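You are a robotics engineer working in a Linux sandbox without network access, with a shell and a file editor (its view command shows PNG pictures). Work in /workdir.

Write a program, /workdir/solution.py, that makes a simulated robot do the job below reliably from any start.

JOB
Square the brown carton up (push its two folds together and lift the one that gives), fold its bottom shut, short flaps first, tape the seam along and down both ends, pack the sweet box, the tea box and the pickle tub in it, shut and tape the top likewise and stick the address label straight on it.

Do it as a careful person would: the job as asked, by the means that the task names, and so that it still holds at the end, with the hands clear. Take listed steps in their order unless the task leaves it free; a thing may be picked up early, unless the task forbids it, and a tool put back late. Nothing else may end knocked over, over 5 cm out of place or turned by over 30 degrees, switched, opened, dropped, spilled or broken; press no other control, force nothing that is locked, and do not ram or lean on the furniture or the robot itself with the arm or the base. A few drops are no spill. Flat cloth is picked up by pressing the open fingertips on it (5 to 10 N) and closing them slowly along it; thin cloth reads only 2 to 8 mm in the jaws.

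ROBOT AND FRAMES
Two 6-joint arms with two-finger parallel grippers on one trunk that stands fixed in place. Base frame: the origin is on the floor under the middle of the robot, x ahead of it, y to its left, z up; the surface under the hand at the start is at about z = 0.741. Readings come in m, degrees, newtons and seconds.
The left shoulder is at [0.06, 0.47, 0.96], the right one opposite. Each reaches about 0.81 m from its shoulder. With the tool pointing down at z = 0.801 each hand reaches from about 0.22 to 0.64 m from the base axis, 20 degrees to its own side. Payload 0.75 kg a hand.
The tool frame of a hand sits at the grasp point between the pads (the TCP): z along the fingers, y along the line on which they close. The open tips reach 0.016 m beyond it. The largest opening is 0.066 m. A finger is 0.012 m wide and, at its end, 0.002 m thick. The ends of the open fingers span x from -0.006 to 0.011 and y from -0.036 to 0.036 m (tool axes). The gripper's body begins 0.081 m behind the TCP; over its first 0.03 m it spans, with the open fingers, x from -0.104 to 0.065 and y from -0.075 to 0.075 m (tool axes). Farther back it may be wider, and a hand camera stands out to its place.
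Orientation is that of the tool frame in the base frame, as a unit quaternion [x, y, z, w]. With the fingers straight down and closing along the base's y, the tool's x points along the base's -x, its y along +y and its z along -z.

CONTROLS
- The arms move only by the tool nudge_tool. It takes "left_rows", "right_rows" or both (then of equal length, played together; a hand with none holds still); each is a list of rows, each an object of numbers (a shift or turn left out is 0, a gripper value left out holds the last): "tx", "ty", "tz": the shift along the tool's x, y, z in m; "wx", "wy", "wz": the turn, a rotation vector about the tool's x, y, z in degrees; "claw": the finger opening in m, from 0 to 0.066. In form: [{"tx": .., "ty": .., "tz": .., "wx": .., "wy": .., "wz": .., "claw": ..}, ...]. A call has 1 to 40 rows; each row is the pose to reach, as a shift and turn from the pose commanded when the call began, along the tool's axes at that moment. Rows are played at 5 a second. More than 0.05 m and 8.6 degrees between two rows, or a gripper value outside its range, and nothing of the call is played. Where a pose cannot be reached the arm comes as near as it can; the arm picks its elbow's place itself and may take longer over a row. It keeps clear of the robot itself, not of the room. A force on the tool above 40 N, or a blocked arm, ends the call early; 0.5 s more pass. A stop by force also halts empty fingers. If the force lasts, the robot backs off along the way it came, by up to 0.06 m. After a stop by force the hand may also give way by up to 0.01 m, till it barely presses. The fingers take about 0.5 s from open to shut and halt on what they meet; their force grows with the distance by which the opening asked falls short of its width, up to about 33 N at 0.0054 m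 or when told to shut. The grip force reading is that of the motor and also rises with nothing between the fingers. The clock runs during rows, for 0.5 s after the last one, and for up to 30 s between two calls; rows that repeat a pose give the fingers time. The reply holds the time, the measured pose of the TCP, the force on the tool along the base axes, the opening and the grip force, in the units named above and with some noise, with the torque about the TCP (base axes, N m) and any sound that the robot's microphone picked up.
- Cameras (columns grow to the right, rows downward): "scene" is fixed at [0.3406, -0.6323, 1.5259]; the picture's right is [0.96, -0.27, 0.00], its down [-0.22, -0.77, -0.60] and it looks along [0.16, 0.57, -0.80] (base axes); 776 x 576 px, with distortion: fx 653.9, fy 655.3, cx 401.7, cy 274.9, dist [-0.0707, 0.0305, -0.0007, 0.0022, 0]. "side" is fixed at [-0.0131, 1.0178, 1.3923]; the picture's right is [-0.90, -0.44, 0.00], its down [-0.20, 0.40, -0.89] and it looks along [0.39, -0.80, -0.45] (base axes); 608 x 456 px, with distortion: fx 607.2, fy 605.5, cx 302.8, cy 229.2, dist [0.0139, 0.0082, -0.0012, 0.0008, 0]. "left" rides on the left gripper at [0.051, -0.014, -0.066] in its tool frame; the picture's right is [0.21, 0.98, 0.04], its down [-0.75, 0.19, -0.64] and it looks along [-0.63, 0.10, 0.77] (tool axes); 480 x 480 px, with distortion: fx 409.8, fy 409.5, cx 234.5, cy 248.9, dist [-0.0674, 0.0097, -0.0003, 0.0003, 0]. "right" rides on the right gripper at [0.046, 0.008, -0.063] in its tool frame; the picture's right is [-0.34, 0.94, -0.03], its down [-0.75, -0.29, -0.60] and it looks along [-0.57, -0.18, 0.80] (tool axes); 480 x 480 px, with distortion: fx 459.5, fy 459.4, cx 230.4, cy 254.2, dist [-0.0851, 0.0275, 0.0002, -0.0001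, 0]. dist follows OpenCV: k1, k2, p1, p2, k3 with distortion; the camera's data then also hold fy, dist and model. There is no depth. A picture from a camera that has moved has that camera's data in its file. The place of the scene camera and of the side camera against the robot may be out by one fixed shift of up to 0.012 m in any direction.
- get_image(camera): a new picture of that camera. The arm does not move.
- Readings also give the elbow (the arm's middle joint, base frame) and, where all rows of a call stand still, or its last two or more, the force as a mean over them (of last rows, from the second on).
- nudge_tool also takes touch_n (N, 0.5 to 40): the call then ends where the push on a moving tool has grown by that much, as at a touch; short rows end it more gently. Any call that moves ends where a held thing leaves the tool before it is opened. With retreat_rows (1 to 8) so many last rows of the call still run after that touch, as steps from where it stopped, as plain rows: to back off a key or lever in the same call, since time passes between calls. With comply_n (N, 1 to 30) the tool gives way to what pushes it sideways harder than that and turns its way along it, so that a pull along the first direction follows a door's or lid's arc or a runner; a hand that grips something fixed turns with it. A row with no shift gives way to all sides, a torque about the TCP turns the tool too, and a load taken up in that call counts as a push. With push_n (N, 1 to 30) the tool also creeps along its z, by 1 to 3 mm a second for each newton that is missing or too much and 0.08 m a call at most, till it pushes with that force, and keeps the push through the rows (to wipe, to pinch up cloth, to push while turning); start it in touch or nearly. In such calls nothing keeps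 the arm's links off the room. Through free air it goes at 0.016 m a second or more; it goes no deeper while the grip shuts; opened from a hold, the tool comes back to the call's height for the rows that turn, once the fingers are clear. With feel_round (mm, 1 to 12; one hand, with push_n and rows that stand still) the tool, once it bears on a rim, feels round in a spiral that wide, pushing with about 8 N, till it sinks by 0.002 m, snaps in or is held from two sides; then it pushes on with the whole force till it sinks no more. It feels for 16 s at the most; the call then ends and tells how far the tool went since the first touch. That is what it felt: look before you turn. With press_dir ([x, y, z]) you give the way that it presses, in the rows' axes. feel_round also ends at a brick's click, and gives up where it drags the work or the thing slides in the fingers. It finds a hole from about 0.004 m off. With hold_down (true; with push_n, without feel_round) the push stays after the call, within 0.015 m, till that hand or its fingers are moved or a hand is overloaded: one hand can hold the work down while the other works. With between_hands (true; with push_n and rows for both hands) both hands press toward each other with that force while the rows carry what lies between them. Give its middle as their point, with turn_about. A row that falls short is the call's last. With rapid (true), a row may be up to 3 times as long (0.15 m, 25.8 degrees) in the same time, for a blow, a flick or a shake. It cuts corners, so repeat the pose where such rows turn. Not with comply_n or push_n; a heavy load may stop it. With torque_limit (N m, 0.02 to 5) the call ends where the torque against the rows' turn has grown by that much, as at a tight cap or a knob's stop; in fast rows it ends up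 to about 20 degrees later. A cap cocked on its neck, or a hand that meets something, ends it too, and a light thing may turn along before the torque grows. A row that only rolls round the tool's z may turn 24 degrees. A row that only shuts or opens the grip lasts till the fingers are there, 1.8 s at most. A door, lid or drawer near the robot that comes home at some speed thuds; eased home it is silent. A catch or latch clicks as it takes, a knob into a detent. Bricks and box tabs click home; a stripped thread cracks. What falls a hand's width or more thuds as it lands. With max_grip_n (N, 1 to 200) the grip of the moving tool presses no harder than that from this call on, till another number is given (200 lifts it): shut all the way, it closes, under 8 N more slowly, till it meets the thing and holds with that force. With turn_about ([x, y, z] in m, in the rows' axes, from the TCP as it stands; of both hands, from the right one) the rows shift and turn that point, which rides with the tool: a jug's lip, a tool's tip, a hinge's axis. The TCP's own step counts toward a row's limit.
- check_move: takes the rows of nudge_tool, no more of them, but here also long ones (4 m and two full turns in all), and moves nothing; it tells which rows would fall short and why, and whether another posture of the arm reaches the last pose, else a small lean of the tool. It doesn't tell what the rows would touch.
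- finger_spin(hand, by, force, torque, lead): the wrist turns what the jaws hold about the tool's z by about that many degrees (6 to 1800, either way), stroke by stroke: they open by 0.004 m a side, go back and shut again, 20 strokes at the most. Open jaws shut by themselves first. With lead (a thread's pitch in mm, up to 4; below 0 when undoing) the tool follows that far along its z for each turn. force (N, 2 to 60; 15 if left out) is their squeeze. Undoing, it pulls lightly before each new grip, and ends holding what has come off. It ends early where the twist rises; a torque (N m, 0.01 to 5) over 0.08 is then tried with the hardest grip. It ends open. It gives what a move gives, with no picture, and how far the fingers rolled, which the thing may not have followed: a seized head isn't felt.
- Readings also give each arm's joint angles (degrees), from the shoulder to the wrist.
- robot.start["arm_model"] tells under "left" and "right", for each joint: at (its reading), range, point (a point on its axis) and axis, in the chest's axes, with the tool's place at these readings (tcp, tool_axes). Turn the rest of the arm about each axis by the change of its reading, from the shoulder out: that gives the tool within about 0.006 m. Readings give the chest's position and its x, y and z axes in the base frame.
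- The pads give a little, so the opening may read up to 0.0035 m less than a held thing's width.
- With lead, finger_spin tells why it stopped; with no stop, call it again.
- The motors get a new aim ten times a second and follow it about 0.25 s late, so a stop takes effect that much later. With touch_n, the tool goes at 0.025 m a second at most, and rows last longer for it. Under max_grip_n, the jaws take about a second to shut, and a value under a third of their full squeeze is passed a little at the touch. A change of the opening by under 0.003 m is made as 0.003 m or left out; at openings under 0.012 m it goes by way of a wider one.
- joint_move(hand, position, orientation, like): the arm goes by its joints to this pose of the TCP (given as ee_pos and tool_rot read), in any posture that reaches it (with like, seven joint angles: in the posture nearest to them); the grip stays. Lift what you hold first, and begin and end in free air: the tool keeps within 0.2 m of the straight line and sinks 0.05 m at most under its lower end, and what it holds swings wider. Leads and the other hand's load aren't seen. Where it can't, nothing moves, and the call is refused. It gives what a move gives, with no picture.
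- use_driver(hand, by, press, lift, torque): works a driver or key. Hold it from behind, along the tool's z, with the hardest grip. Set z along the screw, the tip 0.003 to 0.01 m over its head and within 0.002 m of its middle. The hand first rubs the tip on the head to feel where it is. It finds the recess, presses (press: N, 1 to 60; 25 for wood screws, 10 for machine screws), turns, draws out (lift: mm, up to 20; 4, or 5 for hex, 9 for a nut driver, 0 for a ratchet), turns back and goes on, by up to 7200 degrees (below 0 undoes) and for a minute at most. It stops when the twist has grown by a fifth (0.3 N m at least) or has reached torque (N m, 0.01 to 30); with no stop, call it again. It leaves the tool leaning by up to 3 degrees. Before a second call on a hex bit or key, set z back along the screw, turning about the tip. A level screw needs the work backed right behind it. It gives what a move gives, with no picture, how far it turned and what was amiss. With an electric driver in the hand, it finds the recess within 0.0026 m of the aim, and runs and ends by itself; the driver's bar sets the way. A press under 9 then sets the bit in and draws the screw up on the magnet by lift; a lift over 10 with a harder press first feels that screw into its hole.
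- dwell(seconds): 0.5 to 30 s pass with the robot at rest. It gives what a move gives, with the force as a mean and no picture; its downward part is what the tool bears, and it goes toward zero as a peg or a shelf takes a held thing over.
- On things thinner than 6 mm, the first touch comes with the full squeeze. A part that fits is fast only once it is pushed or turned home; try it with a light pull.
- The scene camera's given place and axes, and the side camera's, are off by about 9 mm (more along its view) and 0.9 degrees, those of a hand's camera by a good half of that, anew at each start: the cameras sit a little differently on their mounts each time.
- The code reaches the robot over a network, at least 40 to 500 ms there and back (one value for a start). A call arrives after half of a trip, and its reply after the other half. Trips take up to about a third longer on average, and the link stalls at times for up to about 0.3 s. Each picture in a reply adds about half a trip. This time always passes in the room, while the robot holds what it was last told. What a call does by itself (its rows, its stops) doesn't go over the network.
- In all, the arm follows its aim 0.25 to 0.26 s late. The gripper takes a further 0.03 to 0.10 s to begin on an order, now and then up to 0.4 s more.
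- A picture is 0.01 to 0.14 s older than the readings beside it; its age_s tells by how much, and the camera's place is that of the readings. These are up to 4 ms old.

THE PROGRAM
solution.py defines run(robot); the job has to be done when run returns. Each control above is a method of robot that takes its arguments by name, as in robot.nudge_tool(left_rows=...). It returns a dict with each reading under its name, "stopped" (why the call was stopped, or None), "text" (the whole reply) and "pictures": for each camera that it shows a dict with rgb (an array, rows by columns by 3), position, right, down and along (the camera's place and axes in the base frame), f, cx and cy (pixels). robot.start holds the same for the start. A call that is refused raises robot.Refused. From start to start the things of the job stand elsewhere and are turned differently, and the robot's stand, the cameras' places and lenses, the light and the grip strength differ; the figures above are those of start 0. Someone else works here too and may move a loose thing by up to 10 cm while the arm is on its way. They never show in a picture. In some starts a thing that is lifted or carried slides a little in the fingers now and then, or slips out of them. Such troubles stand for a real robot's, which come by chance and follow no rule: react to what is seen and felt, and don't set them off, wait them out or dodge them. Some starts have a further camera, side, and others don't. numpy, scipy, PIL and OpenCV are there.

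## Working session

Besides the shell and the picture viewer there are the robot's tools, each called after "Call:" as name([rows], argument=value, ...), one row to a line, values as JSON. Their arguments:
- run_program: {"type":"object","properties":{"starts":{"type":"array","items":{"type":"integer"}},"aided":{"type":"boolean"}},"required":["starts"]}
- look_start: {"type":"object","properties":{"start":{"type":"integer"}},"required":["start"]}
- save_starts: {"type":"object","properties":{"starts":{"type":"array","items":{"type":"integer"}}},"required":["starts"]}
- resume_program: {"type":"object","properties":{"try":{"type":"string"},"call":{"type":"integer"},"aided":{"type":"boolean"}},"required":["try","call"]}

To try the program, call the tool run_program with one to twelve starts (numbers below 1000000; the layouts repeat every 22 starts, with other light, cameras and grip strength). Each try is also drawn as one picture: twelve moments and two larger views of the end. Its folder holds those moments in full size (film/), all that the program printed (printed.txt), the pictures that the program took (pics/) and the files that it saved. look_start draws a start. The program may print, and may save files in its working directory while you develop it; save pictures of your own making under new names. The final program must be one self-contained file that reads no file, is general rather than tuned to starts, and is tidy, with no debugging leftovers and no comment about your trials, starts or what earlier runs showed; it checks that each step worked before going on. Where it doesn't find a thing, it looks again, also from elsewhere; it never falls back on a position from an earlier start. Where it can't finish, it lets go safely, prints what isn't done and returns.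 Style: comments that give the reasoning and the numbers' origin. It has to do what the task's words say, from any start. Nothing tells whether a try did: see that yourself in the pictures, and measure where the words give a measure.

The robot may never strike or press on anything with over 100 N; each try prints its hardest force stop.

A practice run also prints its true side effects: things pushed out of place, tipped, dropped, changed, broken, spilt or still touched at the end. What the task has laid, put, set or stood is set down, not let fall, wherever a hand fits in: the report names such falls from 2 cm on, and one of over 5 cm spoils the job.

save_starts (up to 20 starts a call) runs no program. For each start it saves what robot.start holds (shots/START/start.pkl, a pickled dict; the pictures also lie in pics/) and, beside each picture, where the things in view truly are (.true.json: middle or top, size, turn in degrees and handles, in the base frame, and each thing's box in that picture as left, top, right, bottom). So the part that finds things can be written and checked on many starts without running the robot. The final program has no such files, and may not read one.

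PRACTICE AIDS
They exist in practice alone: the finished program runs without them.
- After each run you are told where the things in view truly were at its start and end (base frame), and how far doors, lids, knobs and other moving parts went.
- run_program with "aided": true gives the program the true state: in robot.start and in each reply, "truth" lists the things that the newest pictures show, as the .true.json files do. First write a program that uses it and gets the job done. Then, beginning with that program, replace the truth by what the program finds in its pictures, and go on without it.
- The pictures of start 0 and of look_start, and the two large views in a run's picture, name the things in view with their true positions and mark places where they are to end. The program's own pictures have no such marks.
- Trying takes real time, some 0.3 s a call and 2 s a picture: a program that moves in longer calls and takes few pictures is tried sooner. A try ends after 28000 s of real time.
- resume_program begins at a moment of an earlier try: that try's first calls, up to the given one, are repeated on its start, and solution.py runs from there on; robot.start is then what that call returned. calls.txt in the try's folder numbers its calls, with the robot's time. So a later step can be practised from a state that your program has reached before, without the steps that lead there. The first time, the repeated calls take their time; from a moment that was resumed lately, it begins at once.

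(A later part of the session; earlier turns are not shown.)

Call:
run_program(starts=[404,360,382,316,306,338,402,409], aided=true)

```text
start 404: the program ran to its end; ended at 1476 s after 787 calls; force stops 0; side effects: none; picture: runs/103_start404/film.png
truly, at the start (base frame, m): brown carton middle [0.351, -0.248, 0.743], turned -106.0 degrees; sweet box middle [0.34, 0.116, 0.759], turned 96.0 degrees; brown carton inside top [0.308, -0.235, 0.82], turned -106.0 degrees; tea box middle [0.413, 0.008, 0.761], turned 146.0 degrees; pickle tub middle [0.288, -0.042, 0.764], turned -104.0 degrees; address label middle [0.539, -0.07, 0.817], turned -96.0 degrees; brown carton left bottom flap middle [0.278, -0.195, 0.75], turned to 0.0 degrees (shut 90.0, open 0.0); brown carton front bottom flap middle [0.266, -0.223, 0.743], turned to 0.0 degrees (shut 90.0, open 0.0); brown carton left wall middle [0.359, -0.219, 0.75], turned to 2.0 degrees (shut 90.0, open 0.0); leaflet middle [0.577, -0.415, 0.874], turned -99.0 degrees; brown carton back top flap middle [0.395, -0.416, 0.752], turned to 0.0 degrees (shut 90.0, open 0.0); brown carton back wall middle [0.31, -0.392, 0.752], turned to 178.0 degrees (shut 90.0, open 0.0); label feeder middle [0.565, -0.073, 0.779], turned -96.0 degrees; brown carton right top flap middle [0.383, -0.444, 0.746], turned to -0.0 degrees (shut 90.0, open 0.0); brown carton front top flap middle [0.436, -0.272, 0.743], turned to 0.0 degrees (shut 90.0, open 0.0); brown carton left top flap middle [0.441, -0.242, 0.75], turned to 0.0 degrees (shut 90.0, open 0.0)
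truly, at the end (base frame, m): brown carton middle [0.303, -0.136, 0.743], turned -77.0 degrees; sweet box middle [0.583, 0.161, 0.759], turned 150.0 degrees; brown carton inside top [0.26, -0.145, 0.82], turned -77.0 degrees; tea box middle [0.666, 0.315, 0.761], turned 166.0 degrees; pickle tub middle [0.354, 0.403, 0.764], turned -91.0 degrees; address label middle [0.539, -0.07, 0.817], turned -96.0 degrees; brown carton right bottom flap middle [0.259, -0.33, 0.746], turned to 0.0 degrees (shut 90.0, open 0.0); leaflet middle [0.582, -0.417, 0.874], turned -100.0 degrees; brown carton back bottom flap middle [0.249, -0.301, 0.752], turned to 0.4 degrees (shut 90.0, open 0.0); brown carton right wall middle [0.342, -0.312, 0.746], turned to 2.0 degrees (shut 90.0, open 0.0); brown carton back wall middle [0.336, -0.282, 0.752], turned to 178.0 degrees (shut 90.0, open 0.0)
truly, parts that move: brown carton left bottom flap turns from 90 (shut) to 0 (open) degrees: 0 at the start, -1.2 to 9.6 on the way, -0.9 at the end; brown carton front bottom flap turns from 90 (shut) to 0 (open) degrees: 0 at the start, -5.5 to 1.2 on the way, 1 at the end; brown carton left wall turns from 90 (shut) to 0 (open) degrees: 2 at the start, 2 to 5.5 on the way, 2 at the end; brown carton back top flap turns from 90 (shut) to 0 (open) degrees: 0 at the start, -1.2 to 0.6 on the way, -0.4 at the end; brown carton back wall turns from 90 (shut) to 0 (open) degrees: 178 at the start, 174.6 to 178 on the way, 178 at the end; brown carton right top flap turns from 90 (shut) to 0 (open) degrees: -0 at the start, -0.1 to 0.7 on the way, 0.7 at the end; brown carton front top flap turns from 90 (shut) to 0 (open) degrees: 0 at the start, 0 to 1.1 on the way, 0.7 at the end; brown carton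 left top flap turns from 90 (shut) to 0 (open) degrees: 0 at the start, -1 to 0.3 on the way, -0.5 at the end

start 360: the program ran to its end; ended at 561 s after 414 calls; force stops 4, the hardest at 56 N; side effects: none; picture: runs/103_start360/film.png
truly, at the start (base frame, m): brown carton middle [0.351, -0.248, 0.743], turned -106.0 degrees; sweet box middle [0.34, 0.116, 0.759], turned 96.0 degrees; brown carton inside top [0.308, -0.235, 0.82], turned -106.0 degrees; tea box middle [0.413, 0.008, 0.761], turned 146.0 degrees; pickle tub middle [0.288, -0.042, 0.764], turned -104.0 degrees; address label middle [0.539, -0.07, 0.817], turned -96.0 degrees; brown carton back wall middle [0.31, -0.392, 0.752], turned to 178.0 degrees (shut 90.0, open 0.0); brown carton back top flap middle [0.395, -0.416, 0.752], turned to 0.0 degrees (shut 90.0, open 0.0); brown carton back bottom flap middle [0.224, -0.367, 0.752], turned to 0.0 degrees (shut 90.0, open 0.0); brown carton left wall middle [0.359, -0.219, 0.75], turned to 2.0 degrees (shut 90.0, open 0.0); brown carton front top flap middle [0.436, -0.272, 0.743], turned to 0.0 degrees (shut 90.0, open 0.0); brown carton left top flap middle [0.441, -0.242, 0.75], turned to 0.0 degrees (shut 90.0, open 0.0); brown carton front bottom flap middle [0.266, -0.223, 0.743], turned to 0.0 degrees (shut 90.0, open 0.0); brown carton left bottom flap middle [0.278, -0.195, 0.75], turned to 0.0 degrees (shut 90.0, open 0.0); leaflet middle [0.577, -0.415, 0.874], turned -99.0 degrees; label feeder middle [0.565, -0.073, 0.779], turned -96.0 degrees
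truly, at the end (base frame, m): brown carton middle [0.359, -0.093, 0.743], turned -90.0 degrees; sweet box middle [0.519, 0.173, 0.759], turned 112.0 degrees; brown carton inside top [0.315, -0.093, 0.82], turned -90.0 degrees; tea box middle [0.427, 0.038, 0.761], turned -179.0 degrees; pickle tub middle [0.285, 0.043, 0.764], turned -93.0 degrees; address label middle [0.539, -0.07, 0.817], turned -96.0 degrees; leaflet middle [0.581, -0.415, 0.874], turned -100.0 degrees
truly, parts that move: brown carton back wall turns from 90 (shut) to 0 (open) degrees: 178 at the start, 178 to 178 on the way, 178 at the end; brown carton back top flap turns from 90 (shut) to 0 (open) degrees: 0 at the start, -2.2 to 0.6 on the way, -1.3 at the end; brown carton back bottom flap turns from 90 (shut) to 0 (open) degrees: 0 at the start, 0 to 0 on the way, 0 at the end; brown carton left wall turns from 90 (shut) to 0 (open) degrees: 2 at the start, 2 to 2 on the way, 2 at the end; brown carton front top flap turns from 90 (shut) to 0 (open) degrees: 0 at the start, 0 to 0 on the way, 0 at the end; brown carton left top flap turns from 90 (shut) to 0 (open) degrees: 0 at the start, 0 to 0 on the way, -0 at the end; brown carton front bottom flap turns from 90 (shut) to 0 (open) degrees: 0 at the start, -0.1 to 0.2 on the way, 0.2 at the end; brown carton left bottom flap turns from 90 (shut) to 0 (open) degrees: 0 at the start, 0 to 0.5 on the way, 0.1 at the end

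start 382: the program ran to its end; ended at 504 s after 322 calls; force stops 0; side effects: none; picture: runs/103_start382/film.png
truly, at the start (base frame, m): brown carton middle [0.351, -0.248, 0.743], turned -106.0 degrees; sweet box middle [0.34, 0.116, 0.759], turned 96.0 degrees; brown carton inside top [0.308, -0.235, 0.82], turned -106.0 degrees; tea box middle [0.413, 0.008, 0.761], turned 146.0 degrees; pickle tub middle [0.288, -0.042, 0.764], turned -104.0 degrees; address label middle [0.539, -0.07, 0.817], turned -96.0 degrees; brown carton left wall middle [0.359, -0.219, 0.75], turned to 2.0 degrees (shut 90.0, open 0.0); brown carton back wall middle [0.31, -0.392, 0.752], turned to 178.0 degrees (shut 90.0, open 0.0); brown carton front top flap middle [0.436, -0.272, 0.743], turned to 0.0 degrees (shut 90.0, open 0.0); brown carton left top flap middle [0.441, -0.242, 0.75], turned to 0.0 degrees (shut 90.0, open 0.0); brown carton back top flap middle [0.395, -0.416, 0.752], turned to 0.0 degrees (shut 90.0, open 0.0); brown carton front bottom flap middle [0.266, -0.223, 0.743], turned to 0.0 degrees (shut 90.0, open 0.0); brown carton left bottom flap middle [0.278, -0.195, 0.75], turned to 0.0 degrees (shut 90.0, open 0.0); brown carton back bottom flap middle [0.224, -0.367, 0.752], turned to 0.0 degrees (shut 90.0, open 0.0); brown carton right wall middle [0.301, -0.421, 0.746], turned to 2.0 degrees (shut 90.0, open 0.0); brown carton right top flap middle [0.383, -0.444, 0.746], turned to -0.0 degrees (shut 90.0, open 0.0)
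truly, at the end (base frame, m): brown carton middle [0.31, -0.108, 0.868], turned -17.0 degrees; sweet box middle [0.346, 0.37, 0.759], turned 51.0 degrees; brown carton inside top [0.333, -0.035, 0.912], turned -17.0 degrees; tea box middle [0.601, 0.156, 0.761], turned 150.0 degrees; pickle tub middle [0.396, 0.507, 0.764], turned -85.0 degrees; address label middle [0.539, -0.07, 0.817], turned -96.0 degrees; brown carton front bottom flap middle [0.31, -0.108, 0.957], turned to -0.0 degrees (shut 90.0, open 0.0); brown carton left bottom flap middle [0.263, -0.015, 0.938], turned to 52.1 degrees (shut 90.0, open 0.0); brown carton right bottom flap middle [0.439, -0.068, 0.953], turned to -0.3 degrees (shut 90.0, open 0.0); brown carton back bottom flap middle [0.364, 0.037, 0.957], turned to -0.5 degrees (shut 90.0, open 0.0); brown carton left wall middle [0.235, -0.004, 0.868], turned to 86.7 degrees (shut 90.0, open 0.0); brown carton right wall middle [0.439, -0.067, 0.868], turned to 86.7 degrees (shut 90.0, open 0.0); brown carton back wall middle [0.363, 0.036, 0.868], turned to 93.3 degrees (shut 90.0, open 0.0); brown carton front top flap middle [0.31, -0.108, 0.779], turned to 0.5 degrees (shut 90.0, open 0.0); brown carton left top flap middle [0.235, -0.004, 0.783], turned to 0.3 degrees (shut 90.0, open 0.0); brown carton right top flap middle [0.439, -0.068, 0.783], turned to -0.1 degrees (shut 90.0, open 0.0)
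truly, parts that move: brown carton left wall turns from 90 (shut) to 0 (open) degrees: 2 at the start, 2 to 135 on the way, 86.7 at the end; brown carton back wall turns from 90 (shut) to 0 (open) degrees: 178 at the start, 45 to 178 on the way, 93.3 at the end; brown carton front top flap turns from 90 (shut) to 0 (open) degrees: 0 at the start, -0.4 to 0.6 on the way, 0.5 at the end; brown carton left top flap turns from 90 (shut) to 0 (open) degrees: 0 at the start, -0.2 to 0.4 on the way, 0.3 at the end; brown carton back top flap turns from 90 (shut) to 0 (open) degrees: 0 at the start, -7.3 to 1.3 on the way, 0.6 at the end; brown carton front bottom flap turns from 90 (shut) to 0 (open) degrees: 0 at the start, -0.1 to 0.6 on the way, -0 at the end; brown carton left bottom flap turns from 90 (shut) to 0 (open) degrees: 0 at the start, 0 to 102.7 on the way, 52.1 at the end; brown carton back bottom flap turns from 90 (shut) to 0 (open) degrees: 0 at the start, -0.9 to 2.3 on the way, -0.5 at the end

start 316: the program ran to its end; ended at 473 s after 293 calls; force stops 0; side effects: none; picture: runs/103_start316/film.png
truly, at the start (base frame, m): brown carton middle [0.351, -0.248, 0.743], turned -106.0 degrees; sweet box middle [0.34, 0.116, 0.759], turned 96.0 degrees; brown carton inside top [0.308, -0.235, 0.82], turned -106.0 degrees; tea box middle [0.413, 0.008, 0.761], turned 146.0 degrees; pickle tub middle [0.288, -0.042, 0.764], turned -104.0 degrees; address label middle [0.539, -0.07, 0.817], turned -96.0 degrees; brown carton left bottom flap middle [0.278, -0.195, 0.75], turned to 0.0 degrees (shut 90.0, open 0.0); leaflet middle [0.577, -0.415, 0.874], turned -99.0 degrees; brown carton back top flap middle [0.395,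 -0.416, 0.752], turned to 0.0 degrees (shut 90.0, open 0.0); brown carton back wall middle [0.31, -0.392, 0.752], turned to 178.0 degrees (shut 90.0, open 0.0); brown carton right top flap middle [0.383, -0.444, 0.746], turned to -0.0 degrees (shut 90.0, open 0.0); brown carton front bottom flap middle [0.266, -0.223, 0.743], turned to 0.0 degrees (shut 90.0, open 0.0); brown carton left wall middle [0.359, -0.219, 0.75], turned to 2.0 degrees (shut 90.0, open 0.0); brown carton right wall middle [0.301, -0.421, 0.746], turned to 2.0 degrees (shut 90.0, open 0.0); brown carton back bottom flap middle [0.224, -0.367, 0.752], turned to 0.0 degrees (shut 90.0, open 0.0); brown carton right bottom flap middle [0.22, -0.397, 0.746], turned to -0.0 degrees (shut 90.0, open 0.0)
truly, at the end (base frame, m): brown carton middle [0.314, -0.107, 0.868], turned -18.0 degrees; sweet box middle [0.339, 0.367, 0.759], turned 50.0 degrees; brown carton inside top [0.338, -0.034, 0.912], turned -18.0 degrees; tea box middle [0.376, 0.511, 0.761], turned -138.0 degrees; pickle tub middle [0.508, 0.539, 0.764], turned 19.0 degrees; address label middle [0.539, -0.07, 0.817], turned -96.0 degrees; brown carton front bottom flap middle [0.314, -0.107, 0.957], turned to -0.4 degrees (shut 90.0, open 0.0); brown carton left bottom flap middle [0.269, -0.014, 0.938], turned to 52.8 degrees (shut 90.0, open 0.0); brown carton right bottom flap middle [0.444, -0.068, 0.953], turned to -0.3 degrees (shut 90.0, open 0.0); brown carton back bottom flap middle [0.37, 0.037, 0.957], turned to -0.3 degrees (shut 90.0, open 0.0); brown carton left wall middle [0.24, -0.003, 0.868], turned to 86.5 degrees (shut 90.0, open 0.0); brown carton right wall middle [0.444, -0.068, 0.868], turned to 86.5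 degrees (shut 90.0, open 0.0); brown carton back wall middle [0.369, 0.036, 0.868], turned to 93.5 degrees (shut 90.0, open 0.0); brown carton front top flap middle [0.314, -0.107, 0.779], turned to 0.4 degrees (shut 90.0, open 0.0); brown carton left top flap middle [0.24, -0.002, 0.783], turned to -0.5 degrees (shut 90.0, open 0.0); brown carton right top flap middle [0.444, -0.068, 0.783], turned to -0.0 degrees (shut 90.0, open 0.0)
truly, parts that move: brown carton left bottom flap turns from 90 (shut) to 0 (open) degrees: 0 at the start, -0.1 to 102.5 on the way, 52.8 at the end; brown carton back top flap turns from 90 (shut) to 0 (open) degrees: 0 at the start, 0 to 1.2 on the way, 0.8 at the end; brown carton back wall turns from 90 (shut) to 0 (open) degrees: 178 at the start, 45 to 178 on the way, 93.5 at the end; brown carton right top flap turns from 90 (shut) to 0 (open) degrees: -0 at the start, -0.1 to -0 on the way, -0 at the end; brown carton front bottom flap turns from 90 (shut) to 0 (open) degrees: 0 at the start, -0.4 to 0.8 on the way, -0.4 at the end; brown carton left wall turns from 90 (shut) to 0 (open) degrees: 2 at the start, 2 to 135 on the way, 86.5 at the end; brown carton right wall turns from 90 (shut) to 0 (open) degrees: 2 at the start, 2 to 135 on the way, 86.5 at the end; brown carton back bottom flap turns from 90 (shut) to 0 (open) degrees: 0 at the start, -0.5 to 2.7 on the way, -0.3 at the end

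start 306: the program ran to its end; ended at 405 s after 243 calls; force stops 0; side effects: none; picture: runs/103_start306/film.png
truly, at the start (base frame, m): brown carton middle [0.361, -0.283, 0.733], turned -121.0 degrees; sweet box middle [0.32, -0.027, 0.748], turned 55.0 degrees; brown carton inside top [0.323, -0.26, 0.809], turned -121.0 degrees; tea box middle [0.398, -0.07, 0.75], turned -12.0 degrees; pickle tub middle [0.434, 0.127, 0.751], turned -97.0 degrees; address label middle [0.55, -0.024, 0.806], turned -84.0 degrees; label feeder middle [0.575, -0.021, 0.768], turned -84.0 degrees; brown carton back top flap middle [0.359, -0.457, 0.742], turned to 0.0 degrees (shut 90.0, open 0.0); brown carton right top flap middle [0.34, -0.481, 0.735], turned to -0.0 degrees (shut 90.0, open 0.0); brown carton back wall middle [0.283, -0.411, 0.742], turned to 178.0 degrees (shut 90.0, open 0.0); brown carton front top flap middle [0.437, -0.329, 0.733], turned to 0.0 degrees (shut 90.0, open 0.0); brown carton right wall middle [0.268, -0.437, 0.735], turned to 2.0 degrees (shut 90.0, open 0.0); brown carton left bottom flap middle [0.304, -0.213, 0.739], turned to 0.0 degrees (shut 90.0, open 0.0); brown carton left top flap middle [0.449, -0.301, 0.739], turned to 0.0 degrees (shut 90.0, open 0.0); brown carton left wall middle [0.376, -0.257, 0.739], turned to 2.0 degrees (shut 90.0, open 0.0); brown carton back bottom flap middle [0.207, -0.365, 0.742], turned to 0.0 degrees (shut 90.0, open 0.0)
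truly, at the end (base frame, m): brown carton middle [0.33, -0.17, 0.857], turned -33.0 degrees; sweet box middle [0.34, 0.366, 0.748], turned 50.0 degrees; brown carton inside top [0.371, -0.106, 0.902], turned -33.0 degrees; tea box middle [0.678, 0.331, 0.75], turned -11.0 degrees; pickle tub middle [0.364, 0.517, 0.751], turned 43.0 degrees; address label middle [0.55, -0.024, 0.806], turned -84.0 degrees; brown carton front bottom flap middle [0.33, -0.17, 0.946], turned to -0.6 degrees (shut 90.0, open 0.0); brown carton left bottom flap middle [0.31, -0.068, 0.928], turned to 51.8 degrees (shut 90.0, open 0.0); brown carton right bottom flap middle [0.464, -0.166, 0.942], turned to 1.4 degrees (shut 90.0, open 0.0); brown carton back bottom flap middle [0.423, -0.044, 0.946], turned to -5.0 degrees (shut 90.0, open 0.0); brown carton left wall middle [0.286, -0.05, 0.857], turned to 86.3 degrees (shut 90.0, open 0.0); brown carton right wall middle [0.465, -0.166, 0.857], turned to 86.3 degrees (shut 90.0, open 0.0); brown carton back wall middle [0.421, -0.046, 0.857], turned to 93.7 degrees (shut 90.0, open 0.0); brown carton front top flap middle [0.33, -0.17, 0.769], turned to 0.2 degrees (shut 90.0, open 0.0); brown carton left top flap middle [0.285, -0.05, 0.772], turned to -0.8 degrees (shut 90.0, open 0.0); brown carton right top flap middle [0.465, -0.166, 0.772], turned to 0.6 degrees (shut 90.0, open 0.0)
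truly, parts that move: brown carton back top flap turns from 90 (shut) to 0 (open) degrees: 0 at the start, -1.3 to 2.2 on the way, 1.2 at the end; brown carton right top flap turns from 90 (shut) to 0 (open) degrees: -0 at the start, -0.1 to 1.5 on the way, 0.6 at the end; brown carton back wall turns from 90 (shut) to 0 (open) degrees: 178 at the start, 45 to 178 on the way, 93.7 at the end; brown carton front top flap turns from 90 (shut) to 0 (open) degrees: 0 at the start, -2.2 to 2.7 on the way, 0.2 at the end; brown carton right wall turns from 90 (shut) to 0 (open) degrees: 2 at the start, 2 to 135 on the way, 86.3 at the end; brown carton left bottom flap turns from 90 (shut) to 0 (open) degrees: 0 at the start, -0.5 to 101.7 on the way, 51.8 at the end; brown carton left top flap turns from 90 (shut) to 0 (open) degrees: 0 at the start, -1.5 to 0 on the way, -0.8 at the end; brown carton left wall turns from 90 (shut) to 0 (open) degrees: 2 at the start, 2 to 135 on the way, 86.3 at the end

start 338: the program ran to its end; ended at 531 s after 285 calls; force stops 0; side effects: none; picture: runs/103_start338/film.png
truly, at the start (base frame, m): brown carton middle [0.351, -0.248, 0.743], turned -106.0 degrees; sweet box middle [0.34, 0.116, 0.759], turned 96.0 degrees; brown carton inside top [0.308, -0.235, 0.82], turned -106.0 degrees; tea box middle [0.413, 0.008, 0.761], turned 146.0 degrees; pickle tub middle [0.288, -0.042, 0.764], turned -104.0 degrees; address label middle [0.539, -0.07, 0.817], turned -96.0 degrees; leaflet middle [0.577, -0.415, 0.874], turned -99.0 degrees; brown carton back top flap middle [0.395, -0.416, 0.752], turned to 0.0 degrees (shut 90.0, open 0.0); brown carton right top flap middle [0.383, -0.444, 0.746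], turned to -0.0 degrees (shut 90.0, open 0.0); brown carton back wall middle [0.31, -0.392, 0.752], turned to 178.0 degrees (shut 90.0, open 0.0); brown carton front top flap middle [0.436, -0.272, 0.743], turned to 0.0 degrees (shut 90.0, open 0.0); brown carton left top flap middle [0.441, -0.242, 0.75], turned to 0.0 degrees (shut 90.0, open 0.0); brown carton right wall middle [0.301, -0.421, 0.746], turned to 2.0 degrees (shut 90.0, open 0.0); brown carton left bottom flap middle [0.278, -0.195, 0.75], turned to 0.0 degrees (shut 90.0, open 0.0); brown carton left wall middle [0.359, -0.219, 0.75], turned to 2.0 degrees (shut 90.0, open 0.0); brown carton front bottom flap middle [0.266, -0.223, 0.743], turned to 0.0 degrees (shut 90.0, open 0.0)
truly, at the end (base frame, m): brown carton middle [0.314, -0.108, 0.868], turned -17.0 degrees; sweet box middle [0.344, 0.37, 0.759], turned 52.0 degrees; brown carton inside top [0.335, -0.035, 0.912], turned -17.0 degrees; tea box middle [0.392, 0.515, 0.761], turned -137.0 degrees; pickle tub middle [0.551, 0.522, 0.764], turned 2.0 degrees; address label middle [0.539, -0.07, 0.817], turned -96.0 degrees; brown carton front bottom flap middle [0.314, -0.108, 0.957], turned to 0.1 degrees (shut 90.0, open 0.0); brown carton left bottom flap middle [0.265, -0.015, 0.939], turned to 51.2 degrees (shut 90.0, open 0.0); brown carton right bottom flap middle [0.442, -0.067, 0.953], turned to -0.2 degrees (shut 90.0, open 0.0); brown carton back bottom flap middle [0.365, 0.037, 0.957], turned to -0.2 degrees (shut 90.0, open 0.0); brown carton left wall middle [0.237, -0.005, 0.868], turned to 86.8 degrees (shut 90.0, open 0.0); brown carton right wall middle [0.442, -0.066, 0.868], turned to 86.8 degrees (shut 90.0,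 open 0.0); brown carton back wall middle [0.365, 0.037, 0.868], turned to 93.2 degrees (shut 90.0, open 0.0); brown carton front top flap middle [0.314, -0.108, 0.779], turned to 0.4 degrees (shut 90.0, open 0.0); brown carton left top flap middle [0.237, -0.005, 0.783], turned to -0.3 degrees (shut 90.0, open 0.0); brown carton right top flap middle [0.442, -0.066, 0.783], turned to -0.1 degrees (shut 90.0, open 0.0)
truly, parts that move: brown carton back top flap turns from 90 (shut) to 0 (open) degrees: 0 at the start, -0.5 to 1.2 on the way, 0.7 at the end; brown carton right top flap turns from 90 (shut) to 0 (open) degrees: -0 at the start, -0.1 to -0 on the way, -0.1 at the end; brown carton back wall turns from 90 (shut) to 0 (open) degrees: 178 at the start, 45 to 178 on the way, 93.2 at the end; brown carton front top flap turns from 90 (shut) to 0 (open) degrees: 0 at the start, 0 to 0.5 on the way, 0.4 at the end; brown carton left top flap turns from 90 (shut) to 0 (open) degrees: 0 at the start, -0.3 to 0 on the way, -0.3 at the end; brown carton right wall turns from 90 (shut) to 0 (open) degrees: 2 at the start, 2 to 135 on the way, 86.8 at the end; brown carton left bottom flap turns from 90 (shut) to 0 (open) degrees: 0 at the start, -0.8 to 99.8 on the way, 51.2 at the end; brown carton left wall turns from 90 (shut) to 0 (open) degrees: 2 at the start, 2 to 135 on the way, 86.8 at the end

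start 402: the program ran to its end; ended at 345 s after 221 calls; force stops 0; side effects: none; picture: runs/103_start402/film.png
truly, at the start (base frame, m): brown carton middle [0.528, -0.147, 0.746], turned -73.0 degrees; sweet box middle [0.396, 0.002, 0.763], turned 3.0 degrees; brown carton inside top [0.485, -0.16, 0.823], turned -73.0 degrees; tea box middle [0.412, 0.262, 0.765], turned -173.0 degrees; pickle tub middle [0.303, 0.136, 0.767], turned -161.0 degrees; address label middle [0.582, 0.144, 0.82], turned -110.0 degrees; brown carton front bottom flap middle [0.443, -0.173, 0.746], turned to 0.0 degrees (shut 90.0, open 0.0); brown carton left bottom flap middle [0.438, -0.143, 0.753], turned to 0.0 degrees (shut 90.0, open 0.0); brown carton back bottom flap middle [0.487, -0.316, 0.755], turned to 0.0 degrees (shut 90.0, open 0.0); brown carton left wall middle [0.519, -0.118, 0.753], turned to 2.0 degrees (shut 90.0, open 0.0); brown carton right bottom flap middle [0.499, -0.344, 0.749], turned to -0.0 degrees (shut 90.0, open 0.0); brown carton back wall middle [0.571, -0.29, 0.755], turned to 178.0 degrees (shut 90.0, open 0.0); brown carton right wall middle [0.58, -0.319, 0.749], turned to 2.0 degrees (shut 90.0, open 0.0); brown carton left top flap middle [0.6, -0.093, 0.753], turned to 0.0 degrees (shut 90.0, open 0.0); brown carton front top flap middle [0.613, -0.121, 0.746], turned to 0.0 degrees (shut 90.0, open 0.0); label feeder middle [0.606, 0.135, 0.782], turned -110.0 degrees
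truly, at the end (base frame, m): brown carton middle [0.365, -0.116, 0.871], turned -24.0 degrees; sweet box middle [0.55, 0.308, 0.763], turned -18.0 degrees; brown carton inside top [0.396, -0.046, 0.916], turned -24.0 degrees; tea box middle [0.574, 0.472, 0.765], turned -179.0 degrees; pickle tub middle [0.288, 0.622, 0.767], turned -164.0 degrees; address label middle [0.582, 0.144, 0.82], turned -110.0 degrees; brown carton front bottom flap middle [0.365, -0.117, 0.96], turned to -0.6 degrees (shut 90.0, open 0.0); brown carton left bottom flap middle [0.329, -0.019, 0.941], turned to 52.6 degrees (shut 90.0, open 0.0); brown carton right bottom flap middle [0.498, -0.091, 0.956], turned to -0.1 degrees (shut 90.0, open 0.0); brown carton back bottom flap middle [0.435, 0.021, 0.96], turned to -0.3 degrees (shut 90.0, open 0.0); brown carton left wall middle [0.302, -0.005, 0.871], turned to 86.4 degrees (shut 90.0, open 0.0); brown carton right wall middle [0.498, -0.091, 0.871], turned to 86.4 degrees (shut 90.0, open 0.0); brown carton back wall middle [0.435, 0.021, 0.871], turned to 93.6 degrees (shut 90.0, open 0.0); brown carton front top flap middle [0.365, -0.116, 0.782], turned to -0.0 degrees (shut 90.0, open 0.0); brown carton left top flap middle [0.301, -0.004, 0.786], turned to -1.4 degrees (shut 90.0, open 0.0); brown carton right top flap middle [0.497, -0.091, 0.786], turned to 0.8 degrees (shut 90.0, open 0.0)
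truly, parts that move: brown carton front bottom flap turns from 90 (shut) to 0 (open) degrees: 0 at the start, -0.6 to 0.1 on the way, -0.6 at the end; brown carton left bottom flap turns from 90 (shut) to 0 (open) degrees: 0 at the start, -0.7 to 102.7 on the way, 52.6 at the end; brown carton back bottom flap turns from 90 (shut) to 0 (open) degrees: 0 at the start, -13.3 to 3.2 on the way, -0.3 at the end; brown carton left wall turns from 90 (shut) to 0 (open) degrees: 2 at the start, 2 to 135 on the way, 86.4 at the end; brown carton right bottom flap turns from 90 (shut) to 0 (open) degrees: -0 at the start, -0.1 to -0 on the way, -0.1 at the end; brown carton back wall turns from 90 (shut) to 0 (open) degrees: 178 at the start, 45 to 178 on the way, 93.6 at the end; brown carton right wall turns from 90 (shut) to 0 (open) degrees: 2 at the start, 2 to 135 on the way, 86.4 at the end; brown carton left top flap turns from 90 (shut) to 0 (open) degrees: 0 at the start, -1.4 to 0 on the way, -1.4 at the end

start 409: the program ran to its end; ended at 340 s after 218 calls; force stops 0; side effects: none; picture: runs/103_start409/film.png
truly, at the start (base frame, m): brown carton middle [0.505, -0.108, 0.742], turned -94.0 degrees; sweet box middle [0.43, 0.238, 0.759], turned 173.0 degrees; brown carton inside top [0.461, -0.105, 0.819], turned -94.0 degrees; tea box middle [0.557, 0.237, 0.761], turned 132.0 degrees; pickle tub middle [0.412, 0.088, 0.762], turned -8.0 degrees; address label middle [0.638, 0.138, 0.816], turned -94.0 degrees; brown carton left bottom flap middle [0.423, -0.072, 0.749], turned to 0.0 degrees (shut 90.0, open 0.0); brown carton front bottom flap middle [0.416, -0.102, 0.742], turned to 0.0 degrees (shut 90.0, open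 0.0); brown carton back bottom flap middle [0.406, -0.251, 0.751], turned to 0.0 degrees (shut 90.0, open 0.0); brown carton left wall middle [0.507, -0.078, 0.749], turned to 2.0 degrees (shut 90.0, open 0.0); brown carton right bottom flap middle [0.407, -0.282, 0.745], turned to -0.0 degrees (shut 90.0, open 0.0); brown carton back wall middle [0.494, -0.258, 0.751], turned to 178.0 degrees (shut 90.0, open 0.0); brown carton right wall middle [0.492, -0.288, 0.745], turned to 2.0 degrees (shut 90.0, open 0.0); brown carton left top flap middle [0.592, -0.084, 0.749], turned to 0.0 degrees (shut 90.0, open 0.0); brown carton front top flap middle [0.594, -0.115, 0.742], turned to 0.0 degrees (shut 90.0, open 0.0); brown carton back top flap middle [0.583, -0.264, 0.751], turned to 0.0 degrees (shut 90.0, open 0.0)
truly, at the end (base frame, m): brown carton middle [0.399, -0.144, 0.867], turned -33.0 degrees; sweet box middle [0.446, 0.326, 0.759], turned -164.0 degrees; brown carton inside top [0.441, -0.08, 0.912], turned -33.0 degrees; tea box middle [0.595, 0.29, 0.761], turned 162.0 degrees; pickle tub middle [0.418, 0.512, 0.762], turned -5.0 degrees; address label middle [0.638, 0.138, 0.816], turned -94.0 degrees; brown carton front bottom flap middle [0.399, -0.144, 0.956], turned to 0.1 degrees (shut 90.0, open 0.0); brown carton left bottom flap middle [0.38, -0.041, 0.937], turned to 52.4 degrees (shut 90.0, open 0.0); brown carton right bottom flap middle [0.534, -0.141, 0.952], turned to -0.1 degrees (shut 90.0, open 0.0); brown carton back bottom flap middle [0.49, -0.02, 0.956], turned to -0.4 degrees (shut 90.0, open 0.0); brown carton left wall middle [0.355, -0.024, 0.867], turned to 86.8 degrees (shut 90.0, open 0.0); brown carton right wall middle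 [0.534, -0.141, 0.867], turned to 86.8 degrees (shut 90.0, open 0.0); brown carton back wall middle [0.49, -0.02, 0.867], turned to 93.2 degrees (shut 90.0, open 0.0); brown carton front top flap middle [0.4, -0.144, 0.778], turned to 0.5 degrees (shut 90.0, open 0.0); brown carton left top flap middle [0.355, -0.023, 0.782], turned to -1.4 degrees (shut 90.0, open 0.0); brown carton right top flap middle [0.534, -0.14, 0.782], turned to 0.8 degrees (shut 90.0, open 0.0)
truly, parts that move: brown carton left bottom flap turns from 90 (shut) to 0 (open) degrees: 0 at the start, -0.9 to 102.7 on the way, 52.4 at the end; brown carton front bottom flap turns from 90 (shut) to 0 (open) degrees: 0 at the start, 0 to 0.2 on the way, 0.1 at the end; brown carton back bottom flap turns from 90 (shut) to 0 (open) degrees: 0 at the start, -13.8 to 3.7 on the way, -0.4 at the end; brown carton left wall turns from 90 (shut) to 0 (open) degrees: 2 at the start, 2 to 135 on the way, 86.8 at the end; brown carton right bottom flap turns from 90 (shut) to 0 (open) degrees: -0 at the start, -0.1 to -0 on the way, -0.1 at the end; brown carton back wall turns from 90 (shut) to 0 (open) degrees: 178 at the start, 45 to 178 on the way, 93.2 at the end; brown carton right wall turns from 90 (shut) to 0 (open) degrees: 2 at the start, 2 to 135 on the way, 86.8 at the end; brown carton left top flap turns from 90 (shut) to 0 (open) degrees: 0 at the start, -1.4 to 0 on the way, -1.4 at the end
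```

```bash
cd /workdir && cp final_v21.py solution.py; for s in 404 360; do echo == $s; grep -v "^CK\|snap, rip\|^share" runs/103_start$s/log.txt | cut -c1-260 | head -70; done
```

```text
== 404
== CK s0 #0 t=0.0
-- finding the things
gauge [3,-1,0] -0.2
== CK s1 #69 t=127.0
-- planning where to work
spot #87 tape gun False
spot #91 tape gun True ERR [-3,3] 0
spot #95 tape gun False
spot #99 tape gun True ERR [-2,3] -0
bottom [340,-60,-10] bend [360,-60,-65] flat [317,-209,-77] fill [360,60,-18] top [340,-160,-55]
== CK s2 #113 t=196.4
-- making room
confirm #117 sweet box False
spot #121 sweet box False
spot #125 sweet box True ERR [21,-8] 0
confirm #128 sweet box True ERR [16,-3] -0
confirm #147 tea box True ERR [5,-3] -0
confirm #167 pickle tub True ERR [8,6] -10
== CK s3 #184 t=338.4
-- opening the carton
track #197 v2 0s share 0.79 moved [0,-1,-1] 1 corner 2 flaps [] | ERR [1,0,-1] -0.1 true corner 2 tilt 0 flaps []
track #218 v3 1s share 0.58 moved [4,14,-1] 2 corner 1 flaps [] | ERR [2,2,-2] 0.1 true corner 2 tilt 0 flaps []
track #238 v3 1s share 0.59 moved [-1,16,-1] 2 corner 1 flaps [] | ERR [1,2,-2] 0.0 true corner 2 tilt 0 flaps []
track #250 v2 0s share 0.73 moved [2,2,-1] -1 corner 2 flaps [] | ERR [0,0,0] -0.2 true corner 2 tilt 0 flaps []
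track #271 v3 1s share 0.60 moved [-5,13,-2] -1 corner 2 flaps [] | ERR [1,1,-2] -0.1 true corner 2 tilt 0 flaps []
track #291 v3 1s share 0.62 moved [-2,9,3] -0 corner 2 flaps [] | ERR [1,-1,2] -0.1 true corner 2 tilt 0 flaps []
track #303 v2 0s share 0.84 moved [0,5,-1] 1 corner 2 flaps [] | ERR [1,0,-1] -0.1 true corner 2 tilt 0 flaps []
track #324 v3 1s share 0.71 moved [2,6,-1] 3 corner 2 flaps [] | ERR [2,1,-2] -0.2 true corner 2 tilt 0 flaps []
PRINT 324 Trouble with opening the carton: the carton does not give | open_carton ["raise Failed('the carton does not give')"]
track #333 v3 1s share 0.64 moved [-1,0,-1] 0 corner 1 flaps [] | ERR [1,2,-2] -0.1 true corner 2 tilt 0 flaps []
track #353 v3 1s share 0.53 moved [1,17,-1] 2 corner 1 flaps [] | ERR [1,1,-2] -0.1 true corner 2 tilt 0 flaps []
track #365 v2 0s share 0.77 moved [3,1,-1] -1 corner 2 flaps [] | ERR [1,0,-1] -0.1 true corner 2 tilt 0 flaps []
track #386 v3 1s share 0.65 moved [-4,11,-1] -0 corner 2 flaps [] | ERR [1,1,-2] -0.1 true corner 2 tilt 0 flaps []
track #406 v3 1s share 0.63 moved [-4,13,-1] -0 corner 2 flaps [] | ERR [1,1,-2] -0.2 true corner 2 tilt 0 flaps []
track #418 v2 0s share 0.80 moved [-3,1,-1] 0 corner 2 flaps [] | ERR [1,0,0] -0.1 true corner 2 tilt 0 flaps []
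track #439 v3 1s share 0.62 moved [8,18,-1] 4 corner 1 flaps [] | ERR [1,1,-2] -0.1 true corner 2 tilt 0 flaps []
track #451 v2 0s share 0.86 moved [1,1,-1] -0 corner 2 flaps [] | ERR [0,0,-1] -0.1 true corner 2 tilt 0 flaps []
track #472 v3 1s share 0.63 moved [0,9,-1] -1 corner 2 flaps [] | ERR [1,1,-2] -0.2 true corner 2 tilt 0 flaps []
PRINT 472 Trouble with opening the carton: the carton does not give | open_carton ["raise Failed('the carton does not give')"]
track #481 v3 1s share 0.65 moved [0,0,0] 0 corner 1 flaps [] | ERR [1,2,-1] -0.1 true corner 2 tilt 0 flaps []
track #501 v3 1s share 0.63 moved [-4,13,-2] -1 corner 2 flaps [] | ERR [1,1,-2] -0.1 true corner 2 tilt 0 flaps []
track #513 v2 0s share 0.84 moved [-2,1,-1] 0 corner 2 flaps [] | ERR [1,0,-1] -0.1 true corner 2 tilt 0 flaps []
track #534 v3 1s share 0.65 moved [8,17,-1] 3 corner 1 flaps [] | ERR [2,1,-1] -0.2 true corner 2 tilt 0 flaps []
track #546 v2 0s share 0.84 moved [1,1,-1] -0 corner 2 flaps [] | ERR [0,0,-1] -0.1 true corner 2 tilt 0 flaps []
track #567 v3 1s share 0.62 moved [-2,13,-2] -1 corner 1 flaps [] | ERR [1,2,-2] -0.0 true corner 2 tilt 0 flaps []
track #587 v3 1s share 0.66 moved [-1,12,-1] 0 corner 2 flaps [] | ERR [2,2,-2] -0.1 true corner 2 tilt 0 flaps []
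track #599 v2 0s share 0.85 moved [-3,1,0] 0 corner 2 flaps [] | ERR [1,0,0] -0.1 true corner 2 tilt 0 flaps []
track #620 v3 1s share 0.68 moved [2,7,-2] 4 corner 1 flaps [] | ERR [2,2,-2] 0.1 true corner 2 tilt 0 flaps []
PRINT 620 Trouble with opening the carton: the carton does not give | open_carton ["raise Failed('the carton does not give')"]
track #629 v3 1s share 0.66 moved [0,0,-1] -0 corner 1 flaps [] | ERR [1,2,-2] -0.0 true corner 2 tilt 0 flaps []
track #649 v3 1s share 0.54 moved [2,18,-1] 4 corner 1 flaps [] | ERR [1,1,-2] -0.1 true corner 2 tilt 0 flaps []
track #661 v2 0s share 0.78 moved [4,3,-1] -2 corner 2 flaps [] | ERR [1,1,-1] -0.1 true corner 2 tilt 0 flaps []
track #682 v3 1s share 0.64 moved [-1,12,-1] 0 corner 1 flaps [] | ERR [1,1,-2] -0.1 true corner 2 tilt 0 flaps []
track #694 v2 0s share 0.79 moved [-2,1,-1] 1 corner 2 flaps [] | ERR [1,0,-1] -0.1 true corner 2 tilt 0 flaps []
track #715 v3 1s share 0.56 moved [6,17,-1] 3 corner 2 flaps [] | ERR [1,1,-1] -0.1 true corner 2 tilt 0 flaps []
track #727 v2 0s share 0.79 moved [2,1,-1] 0 corner 2 flaps [] | ERR [1,0,0] -0.1 true corner 2 tilt 0 flaps []
track #748 v3 1s share 0.58 moved [-3,13,-1] -0 corner 1 flaps [] | ERR [1,1,-2] 0.0 true corner 2 tilt 0 flaps []
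track #768 v3 1s share 0.60 moved [-1,8,-1] 0 corner 2 flaps [] | ERR [1,1,-2] -0.1 true corner 2 tilt 0 flaps []
track #780 v2 0s share 0.78 moved [-1,1,-1] -0 corner 2 flaps [] | ERR [1,1,-1] -0.0 true corner 2 tilt 0 flaps []
PRINT 780 Trouble with opening the carton: the carton does not give | open_carton ["raise Failed('the carton does not give')"]
EXC gave up
real 1804
== 360
== CK s0 #0 t=0.0
-- finding the things
spot #63 address label False
spot #67 address label False
gauge [1,3,0] 0.4
== CK s1 #81 t=114.5
-- planning where to work
bottom [340,-40,-18] bend [380,-40,-65] flat [360,-160,-87] fill [360,20,-10] top [340,-120,-48]
== CK s2 #99 t=137.2
-- making room
== CK s3 #289 t=384.0
-- opening the carton
TEXT 295 ["left hand out of reach, approached as far as the arm can: row 6 (row 6: the arm would meet the robot's body; short by 0.004 m and 0.0 degrees)"]
track #302 v2 0s share 0.69 moved [0,-4,0] -1 corner 2 flaps [] | ERR [0,0,0] -0.0 true corner 2 tilt 0 flaps []
TEXT 310 ['stopped in row 3 (left hand): the force on the tool passed its limit at 48 N (the readings are from after the stop); the commanded pose is now the measured one']
PRINT 310 Trouble with opening the carton: a move was stopped: stopped in row 3 (left hand): the force on the tool passed its limit at 48 N  | open_carton>squeeze ['body.move_both({left: [left.pressing(stop, -10 * UP)], right: [right.p']
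track #328 v3 1s share 0.73 moved [1,-11,0] -3 corner 2 flaps [] | ERR [1,0,0] -0.0 true corner 2 tilt 0 flaps []
TEXT 333 ['stopped in row 5 (left hand): the force on the tool passed its limit at 44 N (the readings are from after the stop); the commanded pose is now the measured one']
PRINT 333 Trouble with opening the carton: a move was stopped: stopped in row 5 (left hand): the force on the tool passed its limit at 44 N  | open_carton>squeeze ['body.move_both({left: [left.pressing(stop, -10 * UP)], right: [right.p']
track #350 v3 1s share 0.75 moved [0,-9,-1] -2 corner 2 flaps [] | ERR [1,0,0] -0.1 true corner 2 tilt 0 flaps []
track #362 v2 0s share 0.64 moved [-2,-4,0] 2 corner 2 flaps [] | ERR [0,0,1] -0.0 true corner 2 tilt 0 flaps []
TEXT 368 ['stopped in row 2 (left hand): the force on the tool passed its limit at 56 N (the readings are from after the stop); the commanded pose is now the measured one']
PRINT 368 Trouble with opening the carton: a move was stopped: stopped in row 2 (left hand): the force on the tool passed its limit at 56 N  | open_carton>squeeze ['body.settle(left, right)']
track #385 v3 1s share 0.78 moved [3,-12,0] -1 corner 2 flaps [] | ERR [1,0,0] -0.1 true corner 2 tilt 0 flaps []
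track #397 v2 0s share 0.67 moved [0,-1,1] 0 corner 2 flaps [] | ERR [0,0,1] -0.0 true corner 2 tilt 0 flaps []
TEXT 404 ['stopped in row 5 (left hand): the force on the tool passed its limit at 43 N (the readings are from after the stop); the commanded pose is now the measured one']
PRINT 404 Trouble with opening the carton: a move was stopped: stopped in row 5 (left hand): the force on the tool passed its limit at 43 N  | open_carton>squeeze ['body.move_both({left: [left.pressing(stop, -10 * UP)], right: [right.p']
EXC gave up
real 961
```

```bash
cd /workdir && cat an/calls.py an/near.py; sed -n 1,135p src/f_moves.py
```

```text
"""./py an/calls.py RUN a b [top] : readings and truth of calls a..b"""
from dev import *
L=runlog(sys.argv[1]); a,b=map(int,sys.argv[2:4]); END_='top' if 'top' in sys.argv else 'bottom'; A={h:Arm(h) for h in SIDE}
for e in L:
    if a<=e['n']<=b and e['kind'] not in('start',):
        r=e['reply']; s=f"{e['n']} {e['kind'][:1]}"
        if e['kind']!='get_image':
            for j,h in enumerate(SIDE):
                if h+'_rows' in e['kw'] or e['kw'].get('hand')==h or 'both' in sys.argv:
                    A[h].errors=e['errors'][j]; A[h].read(r); s+=f" {h[0]}{len(e['kw'].get(h+'_rows',[]))} {I(A[h].pose@TIP*1e3)} F{I(A[h].force)} w{A[h].width*1e3:.0f}"
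        else: s+=' '+e['kw']['camera']
        T={t['name']:t for t in r.get('truth') or []}; c=T.get('brown carton'); g=lambda n:(lambda v:'?' if v is None else round(v))(T.get('brown carton '+n,{}).get('now'))
        if c: s+=f" C{I(np.array(c['centre'])*1e3)} y{c['yaw']:.0f} t{c['tilt']} w{g('left wall')} "+str([g(n+f' {END_} flap') for n in('left','right','front','back')]).replace("'","").replace(' ','')
        for n in sys.argv[4:]:
            for k,t in T.items():
                if n in k and 'carton' not in k: s+=f" {n}{I(np.array(t['centre'])*1e3)} y{t['yaw']:.0f} t{t['tilt']}"
        print(s,r.get('heard') or '',(r.get('stopped') or '')[:70])
"""./py an/near.py RUN/ n hand : parts of the hand near parts of the true carton"""
from dev import *
exec(open('/workdir/exp/full.py').read().split('def merged')[0])
run=sys.argv[1]; L={e['n']:e for e in runlog(run)}
for n in map(int,sys.argv[2].split(',')):
  job=ck(run,n)[2]; t=truth_carton({t['name']:t for t in L[n]['reply']['truth']}); t.flaps={k:np.nan_to_num(v) for k,v in t.flaps.items()}; c=t.at(job.G.inv()@t.pose)
  for hand in sys.argv[3:]:
    a=getattr(job.body,hand); P=a.pose; N='FRBL'
    parts={f'flap{N[k]}':c.flap_box(k,e) for k,e in c.flaps if e==c.upper}; parts.update({f'wall{N[k]}':c.wall_box(k) for k in range(4)}); out=[]
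    F=finger_points(round(a.width,3)).reshape(9,-1,3); F=np.concatenate([F[:-1]+(F[1:]-F[:-1])*s for s in(0,.25,.5,.75)]).reshape(-1,3)
    for name,bx in parts.items():
        for j,pts in enumerate([x.skin(.004) for x in BODY]+[F[F[:,1]>0],F[F[:,1]<0]]):
            d=Solids([bx]).distance(P@pts); out.append((d.min(),name,j,I(pts[d.argmin()]*1e3),I(c.lid.inv()@(P@pts[d.argmin()])*1e3)))
    print(n,hand,'corner',round(c.corner),'tip',I(c.lid.inv()@(P@TIP)*1e3),'aim',I(c.lid.inv()@(a.aim@TIP)*1e3),'z',I(P.R[:,2]@c.lid.R*100),'F',I(a.force@c.lid.R),'|',' ; '.join(f'{o[0]*1e3:.0f} '+' '.join(map(str,o[1:])) for o in sorted(out)[:4] if o[0]<.012))


# ======================================================================== the moves

CARD = ('carton',)
FRONT_TIP, REAR_TIP = np.array([.010, 0, .0155]), np.array([-.001, 0, .0155])     # corners of the fingers' ends


def lifted(pose, height):
    return pose.shifted(UP * height)


def outer_tip(R, outward):
    """The end of that open finger which lies toward `outward`."""
    return TIP + EY * OPEN / 2 * np.sign(R[:, 1] @ outward)


# ------------------------------------------------------------------------ squaring up

FLAT_MIDDLE = Pose((WIDTH / 2, 0, -BOARD))


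def sliding(flat, spot):
    """The flat carton's poses on its way to lie with its middle on the spot."""
    return [(flat.pose @ FLAT_MIDDLE).toward(spot, t) @ FLAT_MIDDLE.inv() for t in np.linspace(0, 1, 5)]


def lies_at(flat, spot):
    here = flat.pose @ FLAT_MIDDLE
    return norm(spot.p - here.p) < .015 and spot.angle_to(here) < 5


def dragging(flat, spot, hand):
    """Fingertips, pressed on both ends of the flat carton, take it along."""
    options, over = [], .03 + WIDTH * sind(flat.corner)
    for across, dip, roll in itertools.product((0, -.1, .1), (80, 70, 62, 55), (180, 90, -90)):
        points = [pose @ [WIDTH / 2 - SIDE[hand] * .155, across, .007] for pose in sliding(flat, spot)]
        way = [with_tip(point, pointing(point - shoulder(hand), dip, roll)) for point in points]
        options.append((abs(across) * .05 - dip * 4e-4, [lifted(way[0], over), *way, lifted(way[-1], over)]))
    return Move(hand, 0., options, CARD, ['table'])


def stopping(flat):
    """The left fingertips stand on the table before the left fold; if the hand has to swerve, only one of them meets it."""
    along, options = unit(level(flat.pose.R[:, 0])), []
    for dip, swerve, (roll, tip) in itertools.product((68, 60, 54), (0, 25, -25), ((0, FRONT_TIP), (180, REAR_TIP))):
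        R = pointing(rot(UP, swerve) @ along, dip, roll)
        stop = with_tip(flat.edge(0) - BOARD * along + .001 * UP, R, tip + (outer_tip(R, along) - TIP) * bool(swerve))
        options.append(((68 - dip) * 5e-4 + abs(swerve) * 4e-4, [lifted(stop, .04), stop]))
    return Move('left', OPEN, options, CARD, ['table'])


GIVING = ((2, 16), (8, 16), (16, 15), (26, 10), (38, 6), (50, 4), (60, 4))       # the corner, and the push on the fold there


def popping(flat):
    """The right fingertips push the right fold toward the left one and take it up in its arc."""
    along = unit(level(flat.pose.R[:, 0]))
    folds = [flat.at(flat.pose, corner).edge(2) - BOARD * along for corner, _ in GIVING]
    options = []
    for dip, roll, tip in ((76, 0, FRONT_TIP), (68, 0, FRONT_TIP), (82, 0, FRONT_TIP), (73, 180, REAR_TIP), (62, 180, REAR_TIP)):
        way = [with_tip(fold, pointing(-along, dip, roll), tip) for fold in [folds[0] + .022 * along, *folds]]
        options.append((abs(dip - 76) * 4e-4 + roll * 2e-5, [lifted(way[0], .03), *way], tip))
    return Move('right', OPEN, options, CARD, ['table'])


GIVEN = 9.              # from this corner on, the carton has given
OPENED = 18.            # the corner to which it then springs back as a rule
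SQUARISH = 58.          # from this corner on, a short flap goes in between the long ones
CREASED = 14.           # and leaning in by so much, it keeps the tube square
OVERBENT = 168.         # aimed at this corner, the soft arms bend the tube to about 135 degrees; it springs back to 75


def bent(spot, corner):
    """The standing tube with that corner, its diagonal from fold to fold kept along the spot's x."""
    skew = azimuth([LENGTH + WIDTH * cosd(corner), WIDTH * sind(corner)])
    return standing(spot @ placed((np.interp(corner, [OPENED, 93], [.05, 0]), 0, .006), -skew), corner)


def holding_tube(spot, roll, slant):
    """The right hand's hold on the back bottom flap, in that flap's axes. It slants so as to reach farther."""
    flap = bent(spot, OPENED).flap(BACK, BOTTOM)
    return flap.inv() @ Pose(flap @ [0, .063, 0], pointing(-flap.R[:, 2], 90, roll) @ rot(EY, -slant * np.sign(roll)))


def marching(tube, spot, corner):
    """The tube, upright and just off the table, on its way from its own place to the spot."""
    here = standing(placed([*tube.middle[:2], spot.p[2] + .006], azimuth(tube.pose.R[:, 0])), corner)
    return [here.at(lifted(here.pose.toward(bent(spot, corner).pose, t), .014)) for t in np.linspace(0, 1, 4)]


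def raising(tube, spot, first=OPENED):
    """The right hand takes the tube by its back bottom flap, stands it on the spot and follows its bending from the corner `first` on."""
    options = []
    for roll, slant, dip in itertools.product((90, -90), (35, 50, 20, 0), (35, 45)):
        hold = holding_tube(spot, roll, slant)
        way = [bent(spot, corner).flap(BACK, BOTTOM) @ hold for corner in np.linspace(first, OVERBENT, 6)]
        if tube:
            flap, march = tube.flap(BACK, BOTTOM), [shape.flap(BACK, BOTTOM) @ hold for shape in marching(tube, spot, first)]
            # The gripper is too wide to come level to a flap so near the table as that of the lying tube.
            take = flap @ hold if tube.stands else Pose(flap @ [0, .063, -.003], pointing(tube.pose.R[:, 1], dip, roll) @ rot(EY, -slant * np.sign(roll)))
            rise = [Pose(take.p + (march[0].p - take.p) * [t, t, sind(90 * t)], take.toward(march[0], t).R) for t in np.arange(0, 1, .2)]
            way = [take.shifted(height * UP - .035 * tube.pose.R[:, 1]) for height in (.06, 0)] + rise + march + way
        options.append((abs(slant - 35) * 3e-4 + (dip - 35) * 8e-4, way, hold))
    return Move('right', .04, options, CARD)


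def rearing(tube, spot):
    """Where the trunk bars the way to that flap, the hand first takes the lying tube by its right fold and stands it on the spot."""
    flat, along, options = tube.at(tube.pose, FLAT.corner), unit(level(tube.pose.R[:, 0])), []
    march = [shape.pose for shape in marching(flat, spot, flat.corner)]
    for roll, slant, dip in itertools.product((90, -90), (30, 45, 15, 0), (27, 35)):
        take, pinch, hold = (Pose(point - .015 * along, pointing(-along, angle, roll) @ rot(EY, slant * np.sign(roll)))
                             for point, angle in ((tube.edge(2) - .002 * UP, dip), (flat.edge(2) + .07 * UP, 14), (flat.edge(2), 0)))
        way = [pose @ flat.pose.inv() @ hold for pose in (lifted(flat.pose, .14), *march, lifted(march[-1], -.021))]
        options.append((abs(slant - 30) * 2e-4 + dip * 4e-4,
                        [take.shifted(.04 * along + height * UP) for height in (.05, 0)] + [take, pinch, *way, way[-1].back(.07)]))
    return Move('right', .046, options, CARD)


def pushing_wall(tube, dip, roll, gap=0.):
    """Shut fingers on the left wall, near the left fold, pointing at the other fold but for 15 degrees."""
    return with_tip(tube.wall(LEFT) @ [.05, -.015, -BOARD - gap], pointing(rot(UP, -15) @ (tube.edge(2) - tube.edge(0)), dip, roll))


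def bending(spot, corner=OPENED):
    options = []
    for dip, roll in itertools.product((14, 25), (0, 180)):
        way = [pushing_wall(bent(spot, c), dip, roll) for c in np.linspace(corner, OVERBENT, 6)]
        options.append((dip * 2e-4 + roll * 1e-5, [pushing_wall(bent(spot, corner), dip, roll, .045), *way], (dip, roll)))
    return Move('left', 0., options, CARD)


def travelling(carton, goal, swerve):
    """The standing carton on its way to be `goal`. It turns about its middle, whose way bulges that far toward the robot."""
```

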